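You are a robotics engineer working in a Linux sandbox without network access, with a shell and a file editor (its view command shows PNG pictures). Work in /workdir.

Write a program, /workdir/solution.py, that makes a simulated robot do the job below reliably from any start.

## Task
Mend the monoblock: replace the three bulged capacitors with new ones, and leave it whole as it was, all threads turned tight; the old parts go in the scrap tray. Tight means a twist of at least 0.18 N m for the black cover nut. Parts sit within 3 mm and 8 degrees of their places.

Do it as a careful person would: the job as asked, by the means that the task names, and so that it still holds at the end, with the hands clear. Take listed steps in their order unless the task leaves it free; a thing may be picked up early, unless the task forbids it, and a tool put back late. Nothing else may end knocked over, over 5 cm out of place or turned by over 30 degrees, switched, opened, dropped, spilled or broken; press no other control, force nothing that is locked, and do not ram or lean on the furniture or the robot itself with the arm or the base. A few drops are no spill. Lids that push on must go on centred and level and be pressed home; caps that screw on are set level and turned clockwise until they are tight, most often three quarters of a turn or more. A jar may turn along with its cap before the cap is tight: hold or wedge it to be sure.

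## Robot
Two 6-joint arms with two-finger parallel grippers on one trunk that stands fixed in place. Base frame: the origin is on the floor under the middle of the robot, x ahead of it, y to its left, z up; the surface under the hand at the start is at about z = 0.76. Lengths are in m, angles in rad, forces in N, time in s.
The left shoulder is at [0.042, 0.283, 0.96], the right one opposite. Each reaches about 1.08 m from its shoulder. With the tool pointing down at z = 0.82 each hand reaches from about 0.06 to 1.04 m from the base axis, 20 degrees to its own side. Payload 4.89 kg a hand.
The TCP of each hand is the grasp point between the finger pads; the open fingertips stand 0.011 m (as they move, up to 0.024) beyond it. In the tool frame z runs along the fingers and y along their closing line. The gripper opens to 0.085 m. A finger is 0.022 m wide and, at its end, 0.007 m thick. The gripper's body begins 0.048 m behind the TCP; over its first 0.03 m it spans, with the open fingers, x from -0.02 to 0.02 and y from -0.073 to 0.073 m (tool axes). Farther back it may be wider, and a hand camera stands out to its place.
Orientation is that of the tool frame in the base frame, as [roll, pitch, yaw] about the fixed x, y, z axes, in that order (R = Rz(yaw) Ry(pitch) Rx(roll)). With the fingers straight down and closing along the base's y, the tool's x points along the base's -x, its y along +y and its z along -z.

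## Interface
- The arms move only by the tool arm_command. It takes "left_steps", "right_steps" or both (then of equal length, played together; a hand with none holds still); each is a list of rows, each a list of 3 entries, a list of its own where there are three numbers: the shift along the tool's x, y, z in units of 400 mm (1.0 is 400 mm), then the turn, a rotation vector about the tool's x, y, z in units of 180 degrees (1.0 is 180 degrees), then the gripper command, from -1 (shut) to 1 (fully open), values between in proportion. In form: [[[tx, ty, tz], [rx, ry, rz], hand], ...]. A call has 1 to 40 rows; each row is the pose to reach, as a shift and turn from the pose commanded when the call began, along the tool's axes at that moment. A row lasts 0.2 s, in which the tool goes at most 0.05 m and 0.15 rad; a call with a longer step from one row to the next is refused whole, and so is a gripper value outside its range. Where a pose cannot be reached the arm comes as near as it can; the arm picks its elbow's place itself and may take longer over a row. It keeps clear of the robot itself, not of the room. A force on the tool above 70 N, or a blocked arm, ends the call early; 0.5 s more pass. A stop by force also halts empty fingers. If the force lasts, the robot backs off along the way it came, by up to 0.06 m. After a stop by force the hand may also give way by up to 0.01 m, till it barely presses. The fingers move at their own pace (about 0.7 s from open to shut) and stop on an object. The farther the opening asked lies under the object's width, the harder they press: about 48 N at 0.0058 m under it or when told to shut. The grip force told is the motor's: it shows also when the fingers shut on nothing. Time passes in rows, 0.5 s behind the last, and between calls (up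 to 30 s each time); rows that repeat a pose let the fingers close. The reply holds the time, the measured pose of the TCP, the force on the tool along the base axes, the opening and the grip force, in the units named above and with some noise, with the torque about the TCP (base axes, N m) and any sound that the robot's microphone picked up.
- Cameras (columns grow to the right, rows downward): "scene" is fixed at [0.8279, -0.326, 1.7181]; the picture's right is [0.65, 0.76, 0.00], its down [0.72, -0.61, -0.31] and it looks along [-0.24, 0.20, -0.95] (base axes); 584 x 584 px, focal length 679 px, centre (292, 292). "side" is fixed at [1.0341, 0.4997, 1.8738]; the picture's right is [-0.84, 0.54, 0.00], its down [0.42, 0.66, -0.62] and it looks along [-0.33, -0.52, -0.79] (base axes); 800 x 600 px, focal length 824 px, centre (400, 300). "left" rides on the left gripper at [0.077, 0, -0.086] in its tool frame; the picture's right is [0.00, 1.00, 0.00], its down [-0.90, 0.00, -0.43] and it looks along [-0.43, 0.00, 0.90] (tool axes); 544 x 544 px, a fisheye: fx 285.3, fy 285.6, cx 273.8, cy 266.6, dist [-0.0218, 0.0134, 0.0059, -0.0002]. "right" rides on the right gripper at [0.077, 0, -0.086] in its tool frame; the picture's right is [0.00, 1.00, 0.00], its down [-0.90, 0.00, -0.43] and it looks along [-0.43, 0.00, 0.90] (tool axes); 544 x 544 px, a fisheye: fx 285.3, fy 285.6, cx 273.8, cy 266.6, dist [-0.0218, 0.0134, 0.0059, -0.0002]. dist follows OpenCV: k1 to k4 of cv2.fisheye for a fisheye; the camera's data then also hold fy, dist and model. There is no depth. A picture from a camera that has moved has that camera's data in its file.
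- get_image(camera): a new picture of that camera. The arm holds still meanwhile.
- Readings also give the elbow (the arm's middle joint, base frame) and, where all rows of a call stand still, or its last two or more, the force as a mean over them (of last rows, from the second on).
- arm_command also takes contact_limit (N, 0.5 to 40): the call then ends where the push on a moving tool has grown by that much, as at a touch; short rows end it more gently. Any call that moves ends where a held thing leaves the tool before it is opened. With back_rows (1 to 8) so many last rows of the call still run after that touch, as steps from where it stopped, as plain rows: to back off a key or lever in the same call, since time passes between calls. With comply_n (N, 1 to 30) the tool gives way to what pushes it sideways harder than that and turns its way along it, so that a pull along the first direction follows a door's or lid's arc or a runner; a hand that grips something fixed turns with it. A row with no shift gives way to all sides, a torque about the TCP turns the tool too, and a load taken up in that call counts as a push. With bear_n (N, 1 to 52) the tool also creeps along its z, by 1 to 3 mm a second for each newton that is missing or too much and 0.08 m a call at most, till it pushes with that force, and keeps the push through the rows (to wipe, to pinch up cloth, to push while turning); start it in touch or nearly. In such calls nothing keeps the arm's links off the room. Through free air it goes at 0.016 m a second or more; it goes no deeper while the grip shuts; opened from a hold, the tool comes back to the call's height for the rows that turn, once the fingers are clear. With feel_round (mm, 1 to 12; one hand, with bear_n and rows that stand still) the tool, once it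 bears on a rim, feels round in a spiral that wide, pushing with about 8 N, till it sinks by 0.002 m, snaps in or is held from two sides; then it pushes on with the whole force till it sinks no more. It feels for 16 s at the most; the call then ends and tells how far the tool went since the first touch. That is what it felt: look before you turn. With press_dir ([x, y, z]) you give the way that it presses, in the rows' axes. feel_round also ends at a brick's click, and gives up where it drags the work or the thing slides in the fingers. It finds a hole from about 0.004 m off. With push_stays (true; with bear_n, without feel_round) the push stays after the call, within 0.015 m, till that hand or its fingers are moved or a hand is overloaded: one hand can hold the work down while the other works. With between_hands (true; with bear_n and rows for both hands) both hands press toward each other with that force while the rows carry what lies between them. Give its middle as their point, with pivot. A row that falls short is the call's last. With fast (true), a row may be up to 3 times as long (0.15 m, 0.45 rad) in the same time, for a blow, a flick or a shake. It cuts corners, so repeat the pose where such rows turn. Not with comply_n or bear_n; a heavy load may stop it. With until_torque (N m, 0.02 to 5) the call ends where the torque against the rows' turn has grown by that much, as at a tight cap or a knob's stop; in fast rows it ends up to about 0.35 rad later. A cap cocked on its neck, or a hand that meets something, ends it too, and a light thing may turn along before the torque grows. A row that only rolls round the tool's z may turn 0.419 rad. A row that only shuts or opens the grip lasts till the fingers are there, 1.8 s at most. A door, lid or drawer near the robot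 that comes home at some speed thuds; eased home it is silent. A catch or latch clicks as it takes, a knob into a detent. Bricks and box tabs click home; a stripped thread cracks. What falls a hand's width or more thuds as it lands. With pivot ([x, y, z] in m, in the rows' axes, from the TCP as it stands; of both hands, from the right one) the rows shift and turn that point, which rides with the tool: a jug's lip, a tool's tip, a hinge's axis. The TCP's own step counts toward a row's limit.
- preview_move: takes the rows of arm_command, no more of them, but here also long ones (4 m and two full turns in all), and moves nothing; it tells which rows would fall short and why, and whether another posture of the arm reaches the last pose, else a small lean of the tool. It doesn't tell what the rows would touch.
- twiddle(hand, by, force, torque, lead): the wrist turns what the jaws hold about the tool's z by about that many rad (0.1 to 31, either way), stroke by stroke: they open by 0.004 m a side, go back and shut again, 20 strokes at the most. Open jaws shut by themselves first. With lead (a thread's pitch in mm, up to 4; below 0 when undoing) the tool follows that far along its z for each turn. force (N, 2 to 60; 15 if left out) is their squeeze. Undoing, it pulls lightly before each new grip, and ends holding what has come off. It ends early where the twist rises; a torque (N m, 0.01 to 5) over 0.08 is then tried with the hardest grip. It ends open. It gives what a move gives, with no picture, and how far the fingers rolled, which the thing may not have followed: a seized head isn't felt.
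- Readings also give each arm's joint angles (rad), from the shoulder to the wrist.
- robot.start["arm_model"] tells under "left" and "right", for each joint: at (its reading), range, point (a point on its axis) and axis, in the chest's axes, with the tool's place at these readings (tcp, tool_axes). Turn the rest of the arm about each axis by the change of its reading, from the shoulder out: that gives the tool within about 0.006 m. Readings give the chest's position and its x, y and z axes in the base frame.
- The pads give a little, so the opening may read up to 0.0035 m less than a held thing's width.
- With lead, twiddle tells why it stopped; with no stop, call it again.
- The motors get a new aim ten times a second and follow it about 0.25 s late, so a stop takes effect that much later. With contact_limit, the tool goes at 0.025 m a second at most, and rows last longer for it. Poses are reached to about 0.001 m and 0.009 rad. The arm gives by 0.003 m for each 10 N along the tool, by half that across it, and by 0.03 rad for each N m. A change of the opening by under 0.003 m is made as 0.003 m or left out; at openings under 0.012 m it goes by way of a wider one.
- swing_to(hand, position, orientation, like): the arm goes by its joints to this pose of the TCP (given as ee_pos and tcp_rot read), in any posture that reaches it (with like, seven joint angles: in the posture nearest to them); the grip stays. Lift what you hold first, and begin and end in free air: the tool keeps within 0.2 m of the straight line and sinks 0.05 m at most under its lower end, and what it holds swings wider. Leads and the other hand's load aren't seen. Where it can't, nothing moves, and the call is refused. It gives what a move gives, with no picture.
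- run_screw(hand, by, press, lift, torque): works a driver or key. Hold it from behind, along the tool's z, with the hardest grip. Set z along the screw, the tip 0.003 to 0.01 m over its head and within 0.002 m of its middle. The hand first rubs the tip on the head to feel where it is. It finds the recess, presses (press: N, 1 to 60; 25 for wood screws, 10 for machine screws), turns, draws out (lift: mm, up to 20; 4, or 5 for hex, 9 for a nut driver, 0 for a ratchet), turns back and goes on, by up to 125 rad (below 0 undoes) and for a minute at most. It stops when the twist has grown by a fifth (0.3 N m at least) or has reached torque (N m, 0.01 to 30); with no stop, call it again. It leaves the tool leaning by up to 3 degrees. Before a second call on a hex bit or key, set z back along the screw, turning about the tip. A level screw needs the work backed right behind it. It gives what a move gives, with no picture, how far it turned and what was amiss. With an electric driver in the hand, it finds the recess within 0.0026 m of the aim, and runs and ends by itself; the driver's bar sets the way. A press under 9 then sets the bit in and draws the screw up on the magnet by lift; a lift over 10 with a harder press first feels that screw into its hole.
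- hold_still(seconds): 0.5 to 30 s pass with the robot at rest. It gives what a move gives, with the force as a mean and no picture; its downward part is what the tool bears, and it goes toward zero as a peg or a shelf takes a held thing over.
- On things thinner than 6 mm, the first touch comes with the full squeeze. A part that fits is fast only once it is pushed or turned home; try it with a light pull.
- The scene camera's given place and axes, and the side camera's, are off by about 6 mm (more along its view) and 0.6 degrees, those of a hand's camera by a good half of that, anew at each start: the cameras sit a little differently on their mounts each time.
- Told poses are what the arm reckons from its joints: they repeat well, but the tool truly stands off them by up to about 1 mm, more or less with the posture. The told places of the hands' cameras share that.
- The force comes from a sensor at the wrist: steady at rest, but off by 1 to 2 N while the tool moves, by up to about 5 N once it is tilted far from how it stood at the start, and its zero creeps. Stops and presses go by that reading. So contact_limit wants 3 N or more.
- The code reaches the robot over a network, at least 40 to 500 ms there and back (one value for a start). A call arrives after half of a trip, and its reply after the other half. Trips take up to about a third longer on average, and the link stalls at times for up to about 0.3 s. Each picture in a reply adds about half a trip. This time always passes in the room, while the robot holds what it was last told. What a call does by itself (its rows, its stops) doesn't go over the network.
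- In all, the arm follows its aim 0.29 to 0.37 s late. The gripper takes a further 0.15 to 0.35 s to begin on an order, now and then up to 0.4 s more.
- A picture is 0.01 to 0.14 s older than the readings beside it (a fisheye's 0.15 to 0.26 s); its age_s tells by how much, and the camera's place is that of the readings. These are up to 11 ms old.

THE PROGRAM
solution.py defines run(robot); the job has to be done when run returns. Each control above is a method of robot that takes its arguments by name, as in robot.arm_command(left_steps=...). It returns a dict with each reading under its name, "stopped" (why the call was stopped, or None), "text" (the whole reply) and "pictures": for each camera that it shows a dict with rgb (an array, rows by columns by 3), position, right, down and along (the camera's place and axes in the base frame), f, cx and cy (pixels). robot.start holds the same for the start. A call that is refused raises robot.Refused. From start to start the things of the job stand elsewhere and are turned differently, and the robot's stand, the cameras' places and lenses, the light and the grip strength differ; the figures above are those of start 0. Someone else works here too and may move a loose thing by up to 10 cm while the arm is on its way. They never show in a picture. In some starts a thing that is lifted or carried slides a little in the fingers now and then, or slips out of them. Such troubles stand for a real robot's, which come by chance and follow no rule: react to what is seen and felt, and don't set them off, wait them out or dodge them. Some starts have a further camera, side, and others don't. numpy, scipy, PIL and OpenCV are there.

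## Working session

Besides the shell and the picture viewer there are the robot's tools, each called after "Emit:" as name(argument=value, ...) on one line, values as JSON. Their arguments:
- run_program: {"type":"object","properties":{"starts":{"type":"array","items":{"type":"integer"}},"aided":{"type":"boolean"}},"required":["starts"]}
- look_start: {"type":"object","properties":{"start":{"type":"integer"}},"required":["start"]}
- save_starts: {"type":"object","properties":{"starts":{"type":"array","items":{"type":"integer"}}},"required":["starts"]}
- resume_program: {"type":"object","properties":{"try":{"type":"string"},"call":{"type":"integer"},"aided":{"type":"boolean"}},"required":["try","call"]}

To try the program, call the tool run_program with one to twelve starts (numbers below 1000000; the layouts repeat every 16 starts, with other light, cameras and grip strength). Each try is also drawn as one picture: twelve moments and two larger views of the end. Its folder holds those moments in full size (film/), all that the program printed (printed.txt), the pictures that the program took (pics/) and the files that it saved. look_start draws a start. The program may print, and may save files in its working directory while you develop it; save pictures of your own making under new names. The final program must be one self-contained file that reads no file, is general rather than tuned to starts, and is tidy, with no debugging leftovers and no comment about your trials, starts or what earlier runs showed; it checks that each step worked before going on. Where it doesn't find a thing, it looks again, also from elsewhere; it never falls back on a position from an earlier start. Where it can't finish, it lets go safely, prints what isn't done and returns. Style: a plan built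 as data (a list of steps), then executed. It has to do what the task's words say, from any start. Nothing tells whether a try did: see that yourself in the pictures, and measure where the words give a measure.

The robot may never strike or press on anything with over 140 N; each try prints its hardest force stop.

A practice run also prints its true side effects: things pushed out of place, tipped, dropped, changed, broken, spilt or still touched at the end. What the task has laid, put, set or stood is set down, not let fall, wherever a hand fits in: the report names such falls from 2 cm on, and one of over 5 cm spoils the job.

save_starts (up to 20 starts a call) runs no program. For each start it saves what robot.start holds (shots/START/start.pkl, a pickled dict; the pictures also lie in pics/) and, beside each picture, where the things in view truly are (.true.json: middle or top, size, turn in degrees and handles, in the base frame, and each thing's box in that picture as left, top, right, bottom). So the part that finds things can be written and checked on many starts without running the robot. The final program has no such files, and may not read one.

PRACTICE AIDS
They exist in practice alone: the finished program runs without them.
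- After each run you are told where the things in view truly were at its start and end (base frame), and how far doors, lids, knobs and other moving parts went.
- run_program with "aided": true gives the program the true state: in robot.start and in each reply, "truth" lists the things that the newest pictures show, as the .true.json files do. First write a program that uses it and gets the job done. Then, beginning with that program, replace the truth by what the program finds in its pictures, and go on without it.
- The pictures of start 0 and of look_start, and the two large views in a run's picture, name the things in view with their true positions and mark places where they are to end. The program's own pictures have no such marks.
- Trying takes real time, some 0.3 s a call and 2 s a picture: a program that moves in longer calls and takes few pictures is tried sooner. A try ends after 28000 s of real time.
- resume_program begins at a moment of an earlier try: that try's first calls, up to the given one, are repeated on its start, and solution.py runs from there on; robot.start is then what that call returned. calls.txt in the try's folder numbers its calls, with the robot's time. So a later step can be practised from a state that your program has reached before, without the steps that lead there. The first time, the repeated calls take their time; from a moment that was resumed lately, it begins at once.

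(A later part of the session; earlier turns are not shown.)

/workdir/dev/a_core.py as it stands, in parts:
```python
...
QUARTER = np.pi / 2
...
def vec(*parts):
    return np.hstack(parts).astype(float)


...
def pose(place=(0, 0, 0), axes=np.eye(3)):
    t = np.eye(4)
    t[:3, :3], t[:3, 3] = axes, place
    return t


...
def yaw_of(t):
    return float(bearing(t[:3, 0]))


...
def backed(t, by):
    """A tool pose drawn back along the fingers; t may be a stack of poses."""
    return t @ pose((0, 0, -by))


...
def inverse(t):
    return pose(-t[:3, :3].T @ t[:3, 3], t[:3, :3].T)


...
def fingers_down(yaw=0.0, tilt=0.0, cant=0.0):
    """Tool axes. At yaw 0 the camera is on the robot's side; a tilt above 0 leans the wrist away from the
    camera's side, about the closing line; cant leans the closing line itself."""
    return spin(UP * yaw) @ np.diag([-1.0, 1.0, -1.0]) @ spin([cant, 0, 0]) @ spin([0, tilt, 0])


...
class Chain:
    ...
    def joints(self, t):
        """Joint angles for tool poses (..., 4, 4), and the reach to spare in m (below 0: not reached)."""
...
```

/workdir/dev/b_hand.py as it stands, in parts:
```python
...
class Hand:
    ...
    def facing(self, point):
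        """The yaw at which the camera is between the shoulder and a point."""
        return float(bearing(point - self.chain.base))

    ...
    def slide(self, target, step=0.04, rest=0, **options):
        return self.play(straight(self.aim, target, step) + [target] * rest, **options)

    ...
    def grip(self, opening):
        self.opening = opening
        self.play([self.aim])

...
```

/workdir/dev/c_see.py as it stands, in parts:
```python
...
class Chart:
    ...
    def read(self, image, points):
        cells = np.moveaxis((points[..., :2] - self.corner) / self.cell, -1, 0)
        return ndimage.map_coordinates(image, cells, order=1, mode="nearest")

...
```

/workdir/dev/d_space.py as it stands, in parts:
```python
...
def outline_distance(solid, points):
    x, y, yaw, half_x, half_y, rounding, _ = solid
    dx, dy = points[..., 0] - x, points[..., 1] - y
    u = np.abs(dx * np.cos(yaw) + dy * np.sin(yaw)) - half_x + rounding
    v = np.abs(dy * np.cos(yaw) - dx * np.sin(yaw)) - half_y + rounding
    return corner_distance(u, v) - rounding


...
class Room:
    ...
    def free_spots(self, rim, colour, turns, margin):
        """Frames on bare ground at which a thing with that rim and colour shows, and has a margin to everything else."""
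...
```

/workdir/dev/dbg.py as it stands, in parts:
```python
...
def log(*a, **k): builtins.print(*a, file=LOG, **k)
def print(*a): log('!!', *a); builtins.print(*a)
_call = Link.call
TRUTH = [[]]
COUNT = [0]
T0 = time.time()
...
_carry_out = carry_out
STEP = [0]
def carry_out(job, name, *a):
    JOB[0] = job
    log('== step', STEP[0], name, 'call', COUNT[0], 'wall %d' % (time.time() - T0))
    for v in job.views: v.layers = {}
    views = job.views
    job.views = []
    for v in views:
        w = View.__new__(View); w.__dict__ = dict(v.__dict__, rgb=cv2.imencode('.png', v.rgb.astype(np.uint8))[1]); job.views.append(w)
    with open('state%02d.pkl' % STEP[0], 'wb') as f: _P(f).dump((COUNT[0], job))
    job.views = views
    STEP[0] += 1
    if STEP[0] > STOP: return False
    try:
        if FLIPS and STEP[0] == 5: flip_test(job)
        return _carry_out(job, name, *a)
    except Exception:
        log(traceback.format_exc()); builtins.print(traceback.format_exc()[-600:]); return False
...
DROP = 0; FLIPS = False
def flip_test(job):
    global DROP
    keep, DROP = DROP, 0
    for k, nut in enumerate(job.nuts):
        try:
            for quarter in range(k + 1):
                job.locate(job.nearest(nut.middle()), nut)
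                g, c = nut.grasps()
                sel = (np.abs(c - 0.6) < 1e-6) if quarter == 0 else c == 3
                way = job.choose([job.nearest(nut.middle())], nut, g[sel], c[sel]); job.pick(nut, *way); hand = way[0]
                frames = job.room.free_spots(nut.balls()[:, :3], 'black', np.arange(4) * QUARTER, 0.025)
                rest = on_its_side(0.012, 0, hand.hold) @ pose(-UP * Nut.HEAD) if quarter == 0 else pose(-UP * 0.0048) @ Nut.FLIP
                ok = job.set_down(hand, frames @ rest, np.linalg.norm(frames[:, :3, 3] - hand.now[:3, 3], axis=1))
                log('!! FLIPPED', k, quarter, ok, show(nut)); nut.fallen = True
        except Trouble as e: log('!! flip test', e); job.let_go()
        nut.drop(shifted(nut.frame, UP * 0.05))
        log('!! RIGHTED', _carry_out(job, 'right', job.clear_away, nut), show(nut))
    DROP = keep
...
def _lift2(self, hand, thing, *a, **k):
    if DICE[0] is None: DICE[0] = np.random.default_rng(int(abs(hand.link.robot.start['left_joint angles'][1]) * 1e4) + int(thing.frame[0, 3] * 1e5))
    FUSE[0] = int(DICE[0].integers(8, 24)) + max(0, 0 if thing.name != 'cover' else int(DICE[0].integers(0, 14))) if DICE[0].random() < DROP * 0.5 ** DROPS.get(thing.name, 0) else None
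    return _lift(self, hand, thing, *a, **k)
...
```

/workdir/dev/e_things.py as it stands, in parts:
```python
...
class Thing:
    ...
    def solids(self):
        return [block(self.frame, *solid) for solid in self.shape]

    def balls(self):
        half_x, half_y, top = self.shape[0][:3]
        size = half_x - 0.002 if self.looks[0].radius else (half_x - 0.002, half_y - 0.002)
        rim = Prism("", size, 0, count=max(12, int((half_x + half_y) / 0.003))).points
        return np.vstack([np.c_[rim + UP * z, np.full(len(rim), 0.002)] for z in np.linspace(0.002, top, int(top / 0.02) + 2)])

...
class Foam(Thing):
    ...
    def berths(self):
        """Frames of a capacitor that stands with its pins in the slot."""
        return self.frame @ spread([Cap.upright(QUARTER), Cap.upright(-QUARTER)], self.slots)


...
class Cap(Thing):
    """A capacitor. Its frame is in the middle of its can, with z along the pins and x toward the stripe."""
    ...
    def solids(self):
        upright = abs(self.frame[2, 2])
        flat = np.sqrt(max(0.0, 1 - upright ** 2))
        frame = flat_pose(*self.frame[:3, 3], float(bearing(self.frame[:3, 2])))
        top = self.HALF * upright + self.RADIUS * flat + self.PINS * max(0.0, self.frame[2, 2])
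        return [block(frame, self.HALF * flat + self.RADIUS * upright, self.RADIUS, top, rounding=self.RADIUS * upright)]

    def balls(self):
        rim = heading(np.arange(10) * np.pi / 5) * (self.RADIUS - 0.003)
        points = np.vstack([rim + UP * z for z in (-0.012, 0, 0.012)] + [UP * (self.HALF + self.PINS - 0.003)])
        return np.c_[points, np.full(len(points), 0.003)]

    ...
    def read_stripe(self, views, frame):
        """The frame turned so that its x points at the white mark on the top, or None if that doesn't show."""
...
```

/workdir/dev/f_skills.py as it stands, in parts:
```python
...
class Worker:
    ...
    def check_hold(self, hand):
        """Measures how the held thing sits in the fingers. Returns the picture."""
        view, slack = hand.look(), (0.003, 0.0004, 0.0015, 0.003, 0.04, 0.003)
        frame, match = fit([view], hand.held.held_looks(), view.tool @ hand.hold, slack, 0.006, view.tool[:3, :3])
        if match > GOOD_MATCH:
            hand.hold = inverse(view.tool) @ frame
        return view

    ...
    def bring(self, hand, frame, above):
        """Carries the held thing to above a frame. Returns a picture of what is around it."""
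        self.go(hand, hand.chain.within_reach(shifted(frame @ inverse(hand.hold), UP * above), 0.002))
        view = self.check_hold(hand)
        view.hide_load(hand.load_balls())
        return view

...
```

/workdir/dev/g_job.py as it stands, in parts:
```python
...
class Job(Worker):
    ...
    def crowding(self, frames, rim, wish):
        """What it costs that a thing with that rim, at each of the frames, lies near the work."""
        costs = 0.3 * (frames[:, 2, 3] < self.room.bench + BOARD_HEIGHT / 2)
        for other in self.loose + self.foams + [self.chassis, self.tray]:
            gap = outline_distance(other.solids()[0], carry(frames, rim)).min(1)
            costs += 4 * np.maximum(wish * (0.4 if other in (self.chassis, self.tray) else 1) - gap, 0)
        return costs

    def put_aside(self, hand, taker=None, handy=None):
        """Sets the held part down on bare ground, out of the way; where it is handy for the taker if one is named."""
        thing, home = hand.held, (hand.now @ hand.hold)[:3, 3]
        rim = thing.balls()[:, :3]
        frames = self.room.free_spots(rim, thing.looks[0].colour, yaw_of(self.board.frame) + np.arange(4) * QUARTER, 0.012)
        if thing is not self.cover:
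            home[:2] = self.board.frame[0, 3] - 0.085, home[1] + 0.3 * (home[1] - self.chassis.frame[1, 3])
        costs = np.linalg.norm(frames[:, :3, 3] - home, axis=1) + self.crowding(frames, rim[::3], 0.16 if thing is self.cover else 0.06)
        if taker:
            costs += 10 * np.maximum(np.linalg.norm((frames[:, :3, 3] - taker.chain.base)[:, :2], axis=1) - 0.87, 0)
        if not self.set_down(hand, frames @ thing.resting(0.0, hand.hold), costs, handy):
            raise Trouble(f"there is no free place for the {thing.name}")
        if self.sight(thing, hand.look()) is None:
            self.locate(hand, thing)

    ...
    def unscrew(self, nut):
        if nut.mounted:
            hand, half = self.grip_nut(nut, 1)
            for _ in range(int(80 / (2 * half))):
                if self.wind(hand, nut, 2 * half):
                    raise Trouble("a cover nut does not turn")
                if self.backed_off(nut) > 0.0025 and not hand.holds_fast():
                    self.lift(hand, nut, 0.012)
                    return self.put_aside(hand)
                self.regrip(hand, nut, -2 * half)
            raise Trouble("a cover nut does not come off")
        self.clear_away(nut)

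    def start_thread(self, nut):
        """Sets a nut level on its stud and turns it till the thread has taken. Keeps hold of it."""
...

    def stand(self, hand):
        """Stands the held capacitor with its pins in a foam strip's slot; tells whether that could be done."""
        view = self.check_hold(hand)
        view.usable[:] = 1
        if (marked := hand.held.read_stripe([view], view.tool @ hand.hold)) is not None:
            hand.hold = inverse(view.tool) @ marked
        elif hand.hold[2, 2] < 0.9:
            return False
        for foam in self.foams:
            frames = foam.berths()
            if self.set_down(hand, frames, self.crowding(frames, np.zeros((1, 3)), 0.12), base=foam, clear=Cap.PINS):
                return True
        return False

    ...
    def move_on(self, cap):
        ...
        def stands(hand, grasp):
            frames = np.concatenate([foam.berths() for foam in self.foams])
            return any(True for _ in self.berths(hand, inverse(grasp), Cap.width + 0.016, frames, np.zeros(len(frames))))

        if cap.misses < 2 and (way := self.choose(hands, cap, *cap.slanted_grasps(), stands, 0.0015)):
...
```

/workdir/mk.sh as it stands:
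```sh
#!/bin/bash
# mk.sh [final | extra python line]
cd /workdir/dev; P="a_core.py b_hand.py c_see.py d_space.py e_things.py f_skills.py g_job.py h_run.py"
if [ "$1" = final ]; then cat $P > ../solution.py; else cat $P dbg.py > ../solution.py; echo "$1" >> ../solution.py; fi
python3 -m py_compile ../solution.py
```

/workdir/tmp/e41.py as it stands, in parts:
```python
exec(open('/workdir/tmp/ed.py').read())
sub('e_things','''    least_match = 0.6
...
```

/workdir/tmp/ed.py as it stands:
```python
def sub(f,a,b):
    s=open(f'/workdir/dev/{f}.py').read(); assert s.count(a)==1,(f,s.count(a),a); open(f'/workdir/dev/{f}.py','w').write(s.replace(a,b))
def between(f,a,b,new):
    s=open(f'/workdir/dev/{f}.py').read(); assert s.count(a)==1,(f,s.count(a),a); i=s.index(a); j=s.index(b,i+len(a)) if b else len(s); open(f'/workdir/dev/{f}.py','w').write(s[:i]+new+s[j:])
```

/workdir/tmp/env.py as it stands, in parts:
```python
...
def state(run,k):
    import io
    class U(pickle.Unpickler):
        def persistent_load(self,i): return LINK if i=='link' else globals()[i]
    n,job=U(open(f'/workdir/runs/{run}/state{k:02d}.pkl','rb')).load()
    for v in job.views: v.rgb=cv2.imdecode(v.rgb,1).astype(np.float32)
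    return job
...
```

View /workdir/tmp/a.jpg

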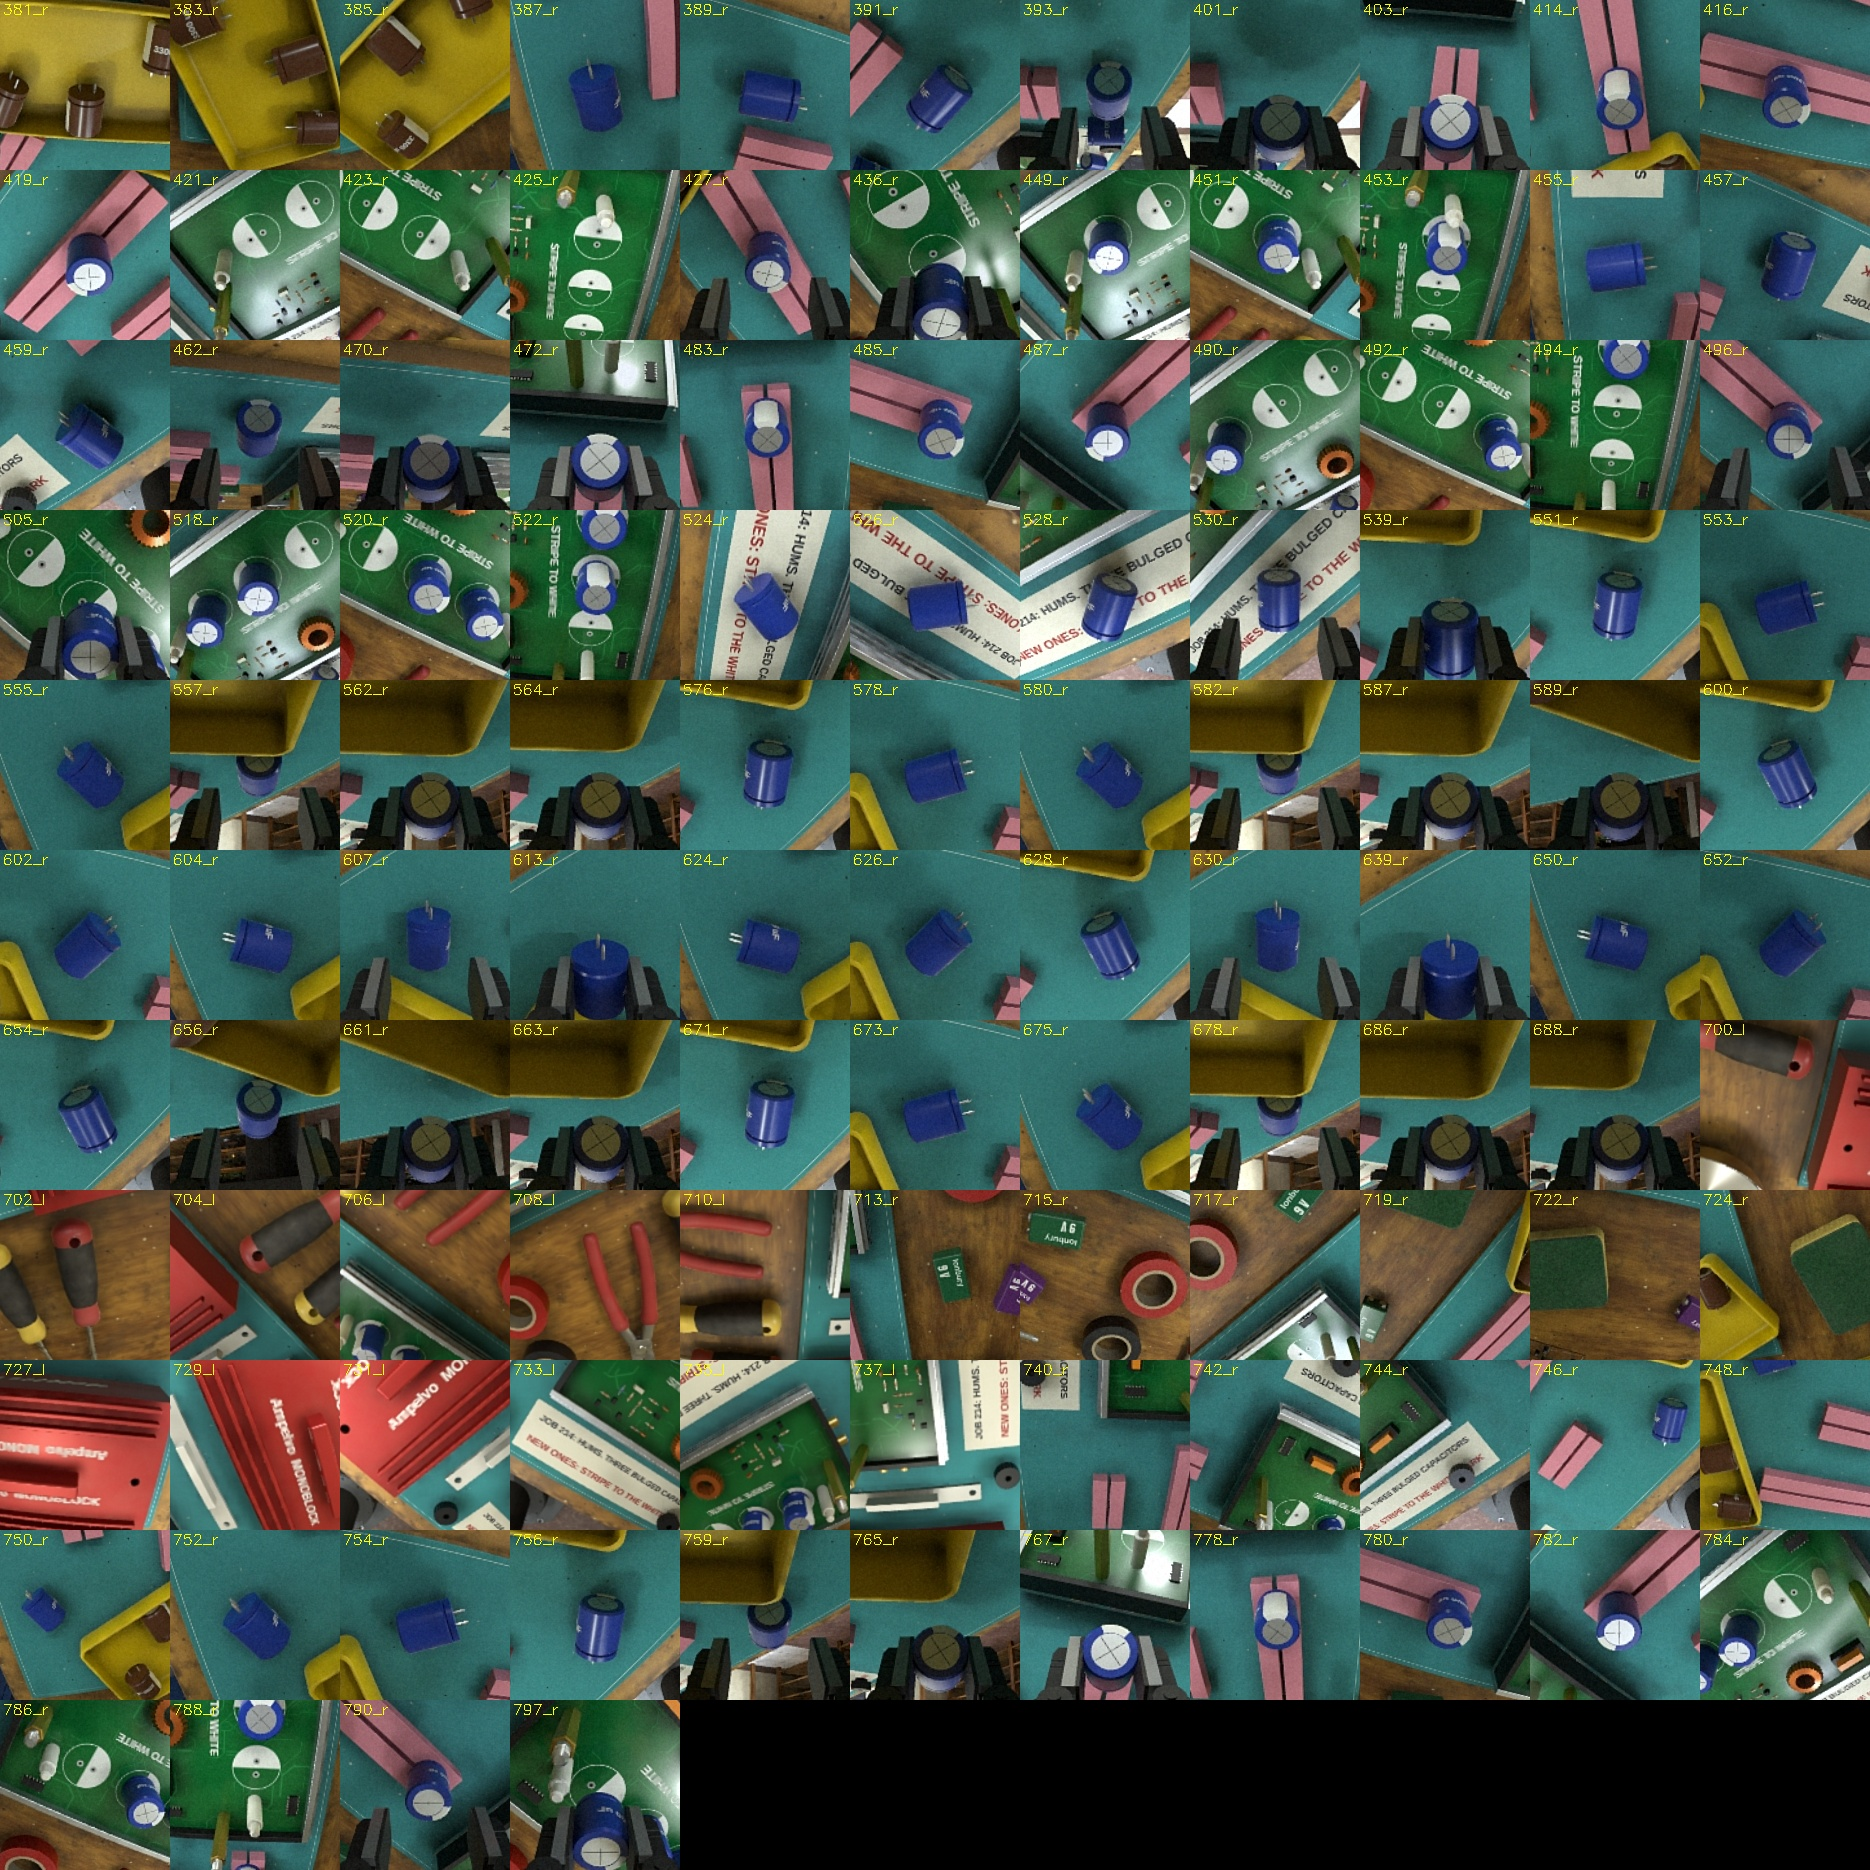

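```bash
cd /workdir && cat > tmp/e42.py <<'EOF'
exec(open('/workdir/tmp/ed.py').read())
sub('g_job','''    def stand(self, hand):
        """Stands the held capacitor with its pins in a foam strip's slot; tells whether that could be done."""
        view = self.check_hold(hand)
        view.usable[:] = 1
        if (marked := hand.held.read_stripe([view], view.tool @ hand.hold)) is not None:
            hand.hold = inverse(view.tool) @ marked
        elif hand.hold[2, 2] < 0.9:
            return False
''','''    def stripe_shows(self, hand):
        """Reads which way the held capacitor's stripe faces; tells whether that could be done."""
        view = self.check_hold(hand)
        view.usable[:] = 1
        if (marked := hand.held.read_stripe([view], view.tool @ hand.hold)) is not None:
            hand.hold = inverse(view.tool) @ marked
        return marked is not None

    def foam_berth(self, hand, hold):
        """A frame in a foam strip at which the hand can stand a capacitor that it holds so, or None."""
        frames = np.concatenate([foam.berths() for foam in self.foams])
        return next(self.berths(hand, hold, Cap.width + 0.016, frames, np.zeros(len(frames))), None)

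    def stand(self, hand):
        """Stands the held capacitor with its pins in a foam strip's slot; tells whether that could be done.
        A top that is too dark to be read is first turned up to the light."""
        if not self.stripe_shows(hand) and hand.hold[2, 2] < 0.9:
            if (upright := self.foam_berth(hand, hand.hold)) is None:
                return False
            self.bring(hand, upright, Cap.PINS + 0.02)
            if not self.stripe_shows(hand):
                return False
''')
sub('g_job','''            frames = np.concatenate([foam.berths() for foam in self.foams])
            return any(True for _ in self.berths(hand, inverse(grasp), Cap.width + 0.016, frames, np.zeros(len(frames))))
''','''            return self.foam_berth(hand, inverse(grasp)) is not None
''')
EOF
python3 tmp/e42.py; cat tmp/mk_all.sh; wc tmp/mock*.py; cat > tmp/t38.py <<'EOF'
exec(open('/workdir/tmp/env.py').read())
seen=set()
for r in sorted(glob.glob('/workdir/runs/0[23][0189]_*'),reverse=True):
    s=int(r.split('start')[1])
    if s%16 in seen or not os.path.exists(r+'/state06.pkl'): continue
    seen.add(s%16); j=state(r[14:],6); C=j.chassis.frame[:3,3]
    print(s%16,C[:2].round(2),*['%s %s y%.0f'%(t.name[:5],((t.frame[:3,3]-C)*100).round().astype(int),np.degrees(yaw_of(t.frame))) for t in [*j.nuts,j.cover,j.bar]], [((c.frame[:2,3]-C[:2])*100).round().astype(int).tolist() for c in j.spares])
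EOF
python3 tmp/t38.py | sort -n
```

```text
cd /workdir; (python3 tmp/mock.py 0 1 2 4 7 8 9 > tmp/m1.txt 2>&1 & python3 tmp/mock.py 3 10 11 12 13 14 15 > tmp/m2.txt 2>&1; wait); cat tmp/m1.txt tmp/m2.txt | uniq -c | cut -c5-200
  88  365 6041 tmp/mock.py
0 [ 0.74 -0.01] cover [-12  -7   0] y-180 cover [-11  11   0] y0 cover [-2 23  0] y90 hold- [-6 38 -1] y90 [[11, -18], [-10, -24], [-9, -15]]
1 [ 0.74 -0.06] cover [-11 -11   0] y-180 cover [-12  17   0] y-90 cover [-2 28  0] y-90 hold- [-2 17  0] y-90 [[10, -14], [-9, 8], [-9, -24]]
2 [ 0.84 -0.01] cover [-12  -7   0] y-180 cover [-12  13   0] y-90 cover [ -2 -52  -1] y-90 hold- [-13  23   0] y0 [[-10, -16], [-1, -13], [11, 3]]
3 [ 0.79 -0.01] cover [-12   2   0] y180 cover [-12  13   0] y-90 cover [-2 23  0] y-90 hold- [-6 38 -1] y90 [[-11, -7], [-10, -24], [-6, -13]]
4 [ 0.84 -0.01] cover [-12  -1   0] y-180 cover [-12  13   0] y-90 cover [ -2 -51  -1] y-90 hold- [-13 -30   0] y0 [[-10, -10], [-13, -16], [6, -14]]
5 [ 0.79 -0.06] cover [-11 -11   0] y-180 cover [-12  13   0] y-90 cover [-2 23  0] y-90 hold- [-13 -21   0] y0 [[-3, -14], [-9, -25], [6, -16]]
6 [ 0.74 -0.01] cover [-12  -7   0] y-90 cover [-12  13   0] y-90 cover [-2 26  0] y-90 hold- [-2 15  0] y-90 [[-11, 2], [-11, -14], [-10, -22]]
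7 [ 0.84 -0.01] cover [-12  -8   0] y180 cover [-12  13   0] y-90 cover [ -2 -49  -1] y-90 hold- [-13  23   0] y-0 [[-12, -17], [11, 2], [-6, -14]]
8 [ 0.79 -0.06] cover [-12  -5   0] y-180 cover [-12  13   0] y-90 cover [-4 27  0] y-90 hold- [-4 16  0] y-90 [[-9, -21], [-8, -13], [11, 4]]
9 [ 0.69 -0.06] cover [-11 -11   0] y-180 cover [-12  13   0] y-90 cover [-2 23  0] y-90 hold- [-5 39 -1] y-90 [[8, -26], [11, -8], [-1, -23]]
10 [ 0.74 -0.06] cover [-12 -15   0] y-90 cover [-12  13   0] y-90 cover [-2 27  0] y-90 hold- [-4 16  0] y-90 [[-12, -6], [8, -18], [-10, 2]]
11 [ 0.89 -0.11] cover [-12 -11   0] y180 cover [-12  14   0] y90 cover [ -2 -51  -1] y-90 hold- [-8 20  0] y-0 [[-11, -3], [-10, -19], [10, -9]]
12 [ 0.79 -0.01] cover [-12 -27   0] y-90 cover [-12  13   0] y-90 cover [-3 27  0] y-90 hold- [-4 16  0] y-90 [[-13, -7], [-4, -15], [11, 4]]
13 [ 0.79 -0.01] cover [-12  -6   0] y180 cover [-12  13   0] y-90 cover [-2 27  0] y-90 hold- [-4 16  0] y-90 [[-10, -15], [10, 3], [2, -24]]
14 [ 0.79 -0.06] cover [-11 -11   0] y-180 cover [-12  13   0] y-90 cover [-3 28  0] y-90 hold- [-4 16  0] y-90 [[11, 7], [6, -22], [4, -12]]
15 [ 0.74 -0.01] cover [-12 -13   0] y-90 cover [-12  13   0] y-90 cover [-2 43 -1] y90 hold- [-9 20  0] y0 [[-13, -21], [-12, -4], [4, 16]]
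```

```bash
cd /workdir && cat > tmp/e43.py <<'EOF'
exec(open('/workdir/tmp/ed.py').read())
sub('g_job','''    def put_aside(self, hand, taker=None, handy=None):
        """Sets the held part down on bare ground, out of the way; where it is handy for the taker if one is named."""
        thing, home = hand.held, (hand.now @ hand.hold)[:3, 3]
        rim = thing.balls()[:, :3]
        frames = self.room.free_spots(rim, thing.looks[0].colour, yaw_of(self.board.frame) + np.arange(4) * QUARTER, 0.012)
        if thing is not self.cover:
            home[:2] = self.board.frame[0, 3] - 0.085, home[1] + 0.3 * (home[1] - self.chassis.frame[1, 3])
        costs = np.linalg.norm(frames[:, :3, 3] - home, axis=1) + self.crowding(frames, rim[::3], 0.16 if thing is self.cover else 0.06)
''','''    def waiting_costs(self, thing, home, frames):
        """What it costs that a part from home waits at each of the frames. A nut may roll, so it keeps off the bench's edge."""
        places, rim = frames[:, :3, 3], thing.balls()[::3, :3]
        if thing is self.cover:
            costs = self.crowding(frames, rim, 0.16)
        elif thing is self.bar:
            home = vec(self.board.frame[0, 3] - 0.085, home[1] + 0.3 * (home[1] - self.chassis.frame[1, 3]), home[2])
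            costs = self.crowding(frames, rim, 0.06)
        else:
            home = vec(self.board.frame[0, 3] - 0.015, home[1:])
            costs = self.crowding(frames, rim, 0.12) + 3 * np.maximum(home[0] - places[:, 0], 0)
            costs += sum(4 * np.maximum(0.035 - outline_distance(nut.solids()[0], places), 0) for nut in self.nuts if nut is not thing)
        return costs + np.linalg.norm(places - home, axis=1)

    def put_aside(self, hand, taker=None, handy=None):
        """Sets the held part down on bare ground, out of the way; where it is handy for the taker if one is named."""
        thing, turns = hand.held, yaw_of(self.board.frame) + np.arange(4) * QUARTER
        frames = self.room.free_spots(thing.balls()[:, :3], thing.looks[0].colour, turns, 0.012)
        costs = self.waiting_costs(thing, (hand.now @ hand.hold)[:3, 3], frames)
''')
sub('g_job','''                    return self.put_aside(hand)
''','''                    return self.put_aside(hand, taker=hand)
''')
sub('dbg','''        if FLIPS and STEP[0] == 5: flip_test(job)
''','''        if FLIPS and STEP[0] == 5: flip_test(job)
        if NUTS and STEP[0] == 3: return nut_test(job)
''')
sub('dbg','''def flip_test(job):''','''NUTS = 0
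def nut_test(job):
    global DROP
    def on(nut):
        if nut.mounted: return
        hand, half = job.start_thread(nut)
        hand.grip(nut.width + 0.011); hand.slide(backed(hand.aim, 0.025), 0.014)
    DROP = 1.0
    a, b = job.nuts
    for k, (name, f, nut) in enumerate(([('off R', job.unscrew, a), ('off L', job.unscrew, b), ('on L', on, b), ('on R', on, a)] + [('off R', job.unscrew, a), ('on R', on, a)] * 3)[:NUTS]):
        DROPS.clear(); log('== test', k, name, 'call', COUNT[0], 'wall %d' % (time.time() - T0))
        if not _carry_out(job, name, f, nut): builtins.print('FAILED', k, name); return False
    builtins.print('ALL OK'); return False
def flip_test(job):''')
sub('dbg','DROP * 0.5 ** DROPS.get','DROP * (0 if NUTS else 0.5) ** DROPS.get')
sub('dbg',"def print(*a): log('!!', *a); builtins.print(*a)","def print(*a):\n    log('!!', *a)\n    if not (NUTS and 'slipped' in a[0]): builtins.print(*a)")
EOF
python3 tmp/e43.py && ./mk.sh && cat tmp/mock.py | tail -32
```

```text
    def stripe(self,views,frame):
        if not hasattr(self,'marked'): self.marked=1; return frame@flat_pose(0,0,0,RNG.uniform(-3.1,3.1))
        return frame
    Cap.read_stripe=stripe
    def hunt(self):
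        for place in carry(self.board.frame, grid((0.15, -0.03), (0.24, 0.08, -0.08, -0.24), [0.03])): self.circle(self.nearest(place), place, 0.12)
    Job.hunt=hunt
    w=Job.wind
    def wind(self,hand,nut,angle,*a,**k): return w(self,hand,nut,angle,*a,**k) or ('until_torque' in k)
    Job.wind=wind
    Job.tighten=lambda self,hand,nut,free: setattr(nut,'frame',self.chassis.frame@nut.seat) or True
    for n in('pick','set_down','pull'):
        def mk(f,n=n):
            def h(self,*a,**k):
                r=f(self,*a,**k)
                if VERB and n=='set_down': builtins.print('     set',a[0].side,r,(a[0].aim@pose(UP*HOVER)@a[0].hold)[:3,3].round(3))
                if VERB and n=='pick': builtins.print('     pick',a[0].name,a[1].side,(a[1].aim@a[1].hold)[:3,3].round(3),'z',a[1].aim[:3,2].round(2),a[3])
                return r
            return h
        setattr(Job,n,mk(getattr(Job,n)))
RNG=np.random.default_rng(1); VERB=int(os.environ.get('V',0))
if __name__=='__main__':
    jobs=[(int(s),*prepared(int(s))) for s in sys.argv[1:]]; patch()
    for s,robot,job in jobs:
        t0=time.time(); print('=== start',s,len(job.spares))
        for k,(name,action,*things) in list(enumerate(plan(job)))[2:]:
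            for _ in range(3):
                try: action(*things); break
                except Trouble as e:
                    print('  step',k,name,':',e,[f.name for f in traceback.extract_tb(e.__traceback__)[1:]]); attempt('let go',job.let_go)
            else: break
        print('  done to',k,'calls',robot.calls,'t %.0f cpu %.0f'%(robot.r['t'],time.time()-t0))
```

```bash
cd /workdir && V=1 bash tmp/mk_all.sh >/dev/null 2>&1; cat tmp/m1.txt tmp/m2.txt | awk '/===/{printf "\n%s ",$3;n=0} /  set/{if(++n<=4){$1="";$3="";printf "%s |",$0}} /step|done to/{printf " %s",$0}' | cut -c1-330
```

```text
0  right  [0.697 0.149 0.773] | left  [0.747 0.149 0.773] | left  [0.717 0.239 0.773] | left  [0.677 0.369 0.761] |   done to 16 calls 335 t 743 cpu 24
1  right  [0.757 0.101 0.772] | left  [0.727 0.141 0.772] | left  [0.717 0.381 0.76 ] | left  [0.687 0.161 0.772] |   done to 16 calls 336 t 757 cpu 22
2  right  [ 0.718 -0.02 0.772] | left  [0.798 0.15 0.772] | right  [ 0.818 -0.53 0.76 ] | right  [0.728 0.18 0.772] |   done to 16 calls 350 t 765 cpu 23
4  right  [0.718 0.07 0.772] | left  [0.798 0.15 0.772] | right  [ 0.818 -0.52 0.76 ] | right  [0.728 0.18 0.772] |   done to 16 calls 349 t 772 cpu 23
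7  right  [ 0.897 -0.38 0.772] | left  [0.797 0.15 0.772] | right  [ 0.817 -0.5 0.76 ] | right  [0.727 0.18 0.772] |   done to 16 calls 351 t 777 cpu 22
8  right  [0.748 0.1 0.772] | left  [0.798 0.1 0.772] | left  [0.748 0.21 0.772] | left  [0.728 0.33 0.76 ] |   done to 16 calls 361 t 783 cpu 27
9  right  [0.648 0.101 0.772] | left  [0.698 0.101 0.772] | left  [0.668 0.191 0.772] | left  [0.688 0.321 0.76 ] |   done to 16 calls 348 t 763 cpu 28
3  right  [0.718 0.15 0.773] | left  [0.768 0.15 0.772] | left  [0.768 0.24 0.772] | left  [0.748 0.37 0.76 ] |   done to 16 calls 335 t 743 cpu 22
10  right  [0.699 0.1 0.772] | left  [0.749 0.1 0.772] | left  [0.719 0.21 0.772] | left  [ 0.609 -0.27 0.772] |   done to 16 calls 335 t 739 cpu 22
11  right  [0.798 0.04 0.772] | right  [0.768 0. 0.772] | right  [ 0.868 -0.62 0.76 ] | right  [0.838 0.09 0.772] |   done to 16 calls 366 t 837 cpu 19
12  right  [0.718 0.149 0.772] | left  [0.768 0.149 0.772] | left  [0.758 0.259 0.772] | left  [ 0.668 -0.241 0.772] |   done to 16 calls 350 t 785 cpu 25
13  right  [0.718 0.15 0.772] | left  [0.768 0.15 0.772] | left  [0.768 0.26 0.772] | left  [ 0.658 -0.27 0.772] |   done to 16 calls 339 t 766 cpu 26
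14  right  [0.748 0.1 0.772] | left  [0.798 0.12 0.772] | left  [0.748 0.22 0.772] | left  [ 0.658 -0.25 0.772] |   done to 16 calls 363 t 808 cpu 26
15  right  [0.628 0.121 0.772] | left  [0.698 0.281 0.772] | left  [0.718 0.431 0.76 ] | left  [0.668 0.191 0.772] |   done to 16 calls 363 t 813 cpu 29
```

```bash
cd /workdir && cat > tmp/t39.py <<'EOF'
exec(open('/workdir/tmp/env.py').read())
j=state('031_start66',2)
for h in j.hands:
    print(h.side,h.chain.base)
    for y in np.arange(-0.2,0.25,0.05):
        xs=np.arange(0.6,1.0,0.005); out=[]
        for tilt in (0,-0.1,-0.2):
            T=np.array([pose((x,y,0.80),fingers_down(h.facing(vec(x,y,0.8)),tilt)) for x in xs]); ok=h.chain.joints(T)[1]>0.004
            x=xs[ok].max(); out.append('%.3f (%.3f)'%(x,np.hypot(x-h.chain.base[0],y-h.chain.base[1])))
        print('  y %.2f'%y,*out)
EOF
python3 tmp/t39.py
```

```text
right [ 0.0602 -0.4198  0.96  ]
  y -0.20 0.950 (0.917) 0.975 (0.941) 0.995 (0.960)
  y -0.15 0.935 (0.915) 0.960 (0.939) 0.985 (0.963)
  y -0.10 0.920 (0.917) 0.945 (0.941) 0.970 (0.964)
  y -0.05 0.900 (0.918) 0.925 (0.941) 0.950 (0.964)
  y -0.00 0.875 (0.917) 0.905 (0.943) 0.930 (0.966)
  y 0.05 0.845 (0.915) 0.875 (0.941) 0.905 (0.967)
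  y 0.10 0.815 (0.916) 0.845 (0.941) 0.875 (0.966)
  y 0.15 0.780 (0.918) 0.810 (0.942) 0.840 (0.966)
  y 0.20 0.735 (0.916) 0.770 (0.942) 0.800 (0.965)
left [0.0602 0.4202 0.96  ]
  y -0.20 0.735 (0.917) 0.770 (0.943) 0.800 (0.965)
  y -0.15 0.780 (0.918) 0.810 (0.942) 0.840 (0.966)
  y -0.10 0.815 (0.917) 0.845 (0.942) 0.875 (0.967)
  y -0.05 0.845 (0.915) 0.875 (0.941) 0.905 (0.967)
  y -0.00 0.875 (0.917) 0.900 (0.939) 0.930 (0.966)
  y 0.05 0.900 (0.918) 0.925 (0.941) 0.950 (0.964)
  y 0.10 0.920 (0.917) 0.945 (0.941) 0.970 (0.965)
  y 0.15 0.935 (0.916) 0.960 (0.939) 0.985 (0.963)
  y 0.20 0.950 (0.917) 0.975 (0.941) 0.995 (0.960)
```

```bash
cd /workdir && sed -i 's/\[:, :2\], axis=1) - 0.87, 0)/[:, :2], axis=1) - 0.9, 0)/' dev/g_job.py && ./mk.sh && V=1 bash tmp/mk_all.sh >/dev/null 2>&1; cat tmp/m1.txt tmp/m2.txt | awk '/===/{printf "\n%s ",$3;n=0} /  set/{if(++n<=4){$1="";$3="";printf "%s |",$0}} /step|done to/{printf " %s",$0}' | cut -c1-330
```

```text
0  right  [0.697 0.149 0.773] | left  [0.747 0.149 0.773] | left  [0.717 0.239 0.773] | left  [0.677 0.369 0.761] |   done to 16 calls 335 t 743 cpu 27
1  right  [0.757 0.101 0.772] | left  [0.727 0.141 0.772] | left  [0.717 0.381 0.76 ] | left  [0.687 0.161 0.772] |   done to 16 calls 336 t 757 cpu 23
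2  right  [0.758 0.15 0.772] | left  [0.808 0.15 0.772] | right  [ 0.818 -0.53 0.76 ] | right  [0.718 0.18 0.772] |   done to 16 calls 350 t 781 cpu 23
4  right  [0.758 0.14 0.772] | left  [0.808 0.15 0.772] | right  [ 0.818 -0.52 0.76 ] | right  [0.718 0.18 0.772] |   done to 16 calls 349 t 775 cpu 23
7  right  [0.757 0.15 0.772] | left  [0.807 0.15 0.772] | right  [ 0.817 -0.5 0.76 ] | right  [0.717 0.18 0.772] |   done to 16 calls 351 t 788 cpu 21
8  right  [0.748 0.1 0.772] | left  [0.798 0.1 0.772] | left  [0.748 0.21 0.772] | left  [0.728 0.33 0.76 ] |   done to 16 calls 361 t 783 cpu 24
9  right  [0.648 0.101 0.772] | left  [0.698 0.101 0.772] | left  [0.668 0.191 0.772] | left  [0.688 0.321 0.76 ] |   done to 16 calls 348 t 763 cpu 24
3  right  [0.748 0.15 0.773] | left  [0.798 0.15 0.772] | left  [0.768 0.24 0.772] | left  [0.748 0.37 0.76 ] |   done to 16 calls 335 t 745 cpu 25
10  right  [0.699 0.1 0.772] | left  [0.749 0.1 0.772] | left  [0.719 0.21 0.772] | left  [ 0.609 -0.27 0.772] |   done to 16 calls 335 t 739 cpu 24
11  right  [0.828 0.05 0.772] | right  [0.798 0.09 0.772] | right  [ 0.868 -0.62 0.76 ] | right  [0.758 0.08 0.772] |   done to 16 calls 364 t 817 cpu 19
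12  right  [0.748 0.149 0.772] | left  [0.798 0.149 0.772] | left  [0.758 0.259 0.772] | left  [ 0.668 -0.241 0.772] |   done to 16 calls 350 t 779 cpu 25
13  right  [0.748 0.15 0.772] | left  [0.798 0.15 0.772] | left  [0.768 0.26 0.772] | left  [ 0.658 -0.27 0.772] |   done to 16 calls 339 t 767 cpu 25
14  right  [0.748 0.1 0.772] | left  [0.798 0.12 0.772] | left  [0.748 0.22 0.772] | left  [ 0.658 -0.25 0.772] |   done to 16 calls 363 t 808 cpu 24
15  right  [0.668 0.241 0.772] | left  [0.698 0.281 0.772] | left  [0.718 0.431 0.76 ] | left  [0.618 0.181 0.772] |   done to 16 calls 363 t 807 cpu 25
```

```bash
cd /workdir && ./mk.sh "NUTS=8" && tail -2 solution.py && rm -rf runs/017_* runs/018_* runs/020_* && df -h . | tail -1
```

```text
    print('LEFT', len(steps), 't', job.link.last['t'])
NUTS=8
/dev/vda        252G   26G   56G  32% /
```

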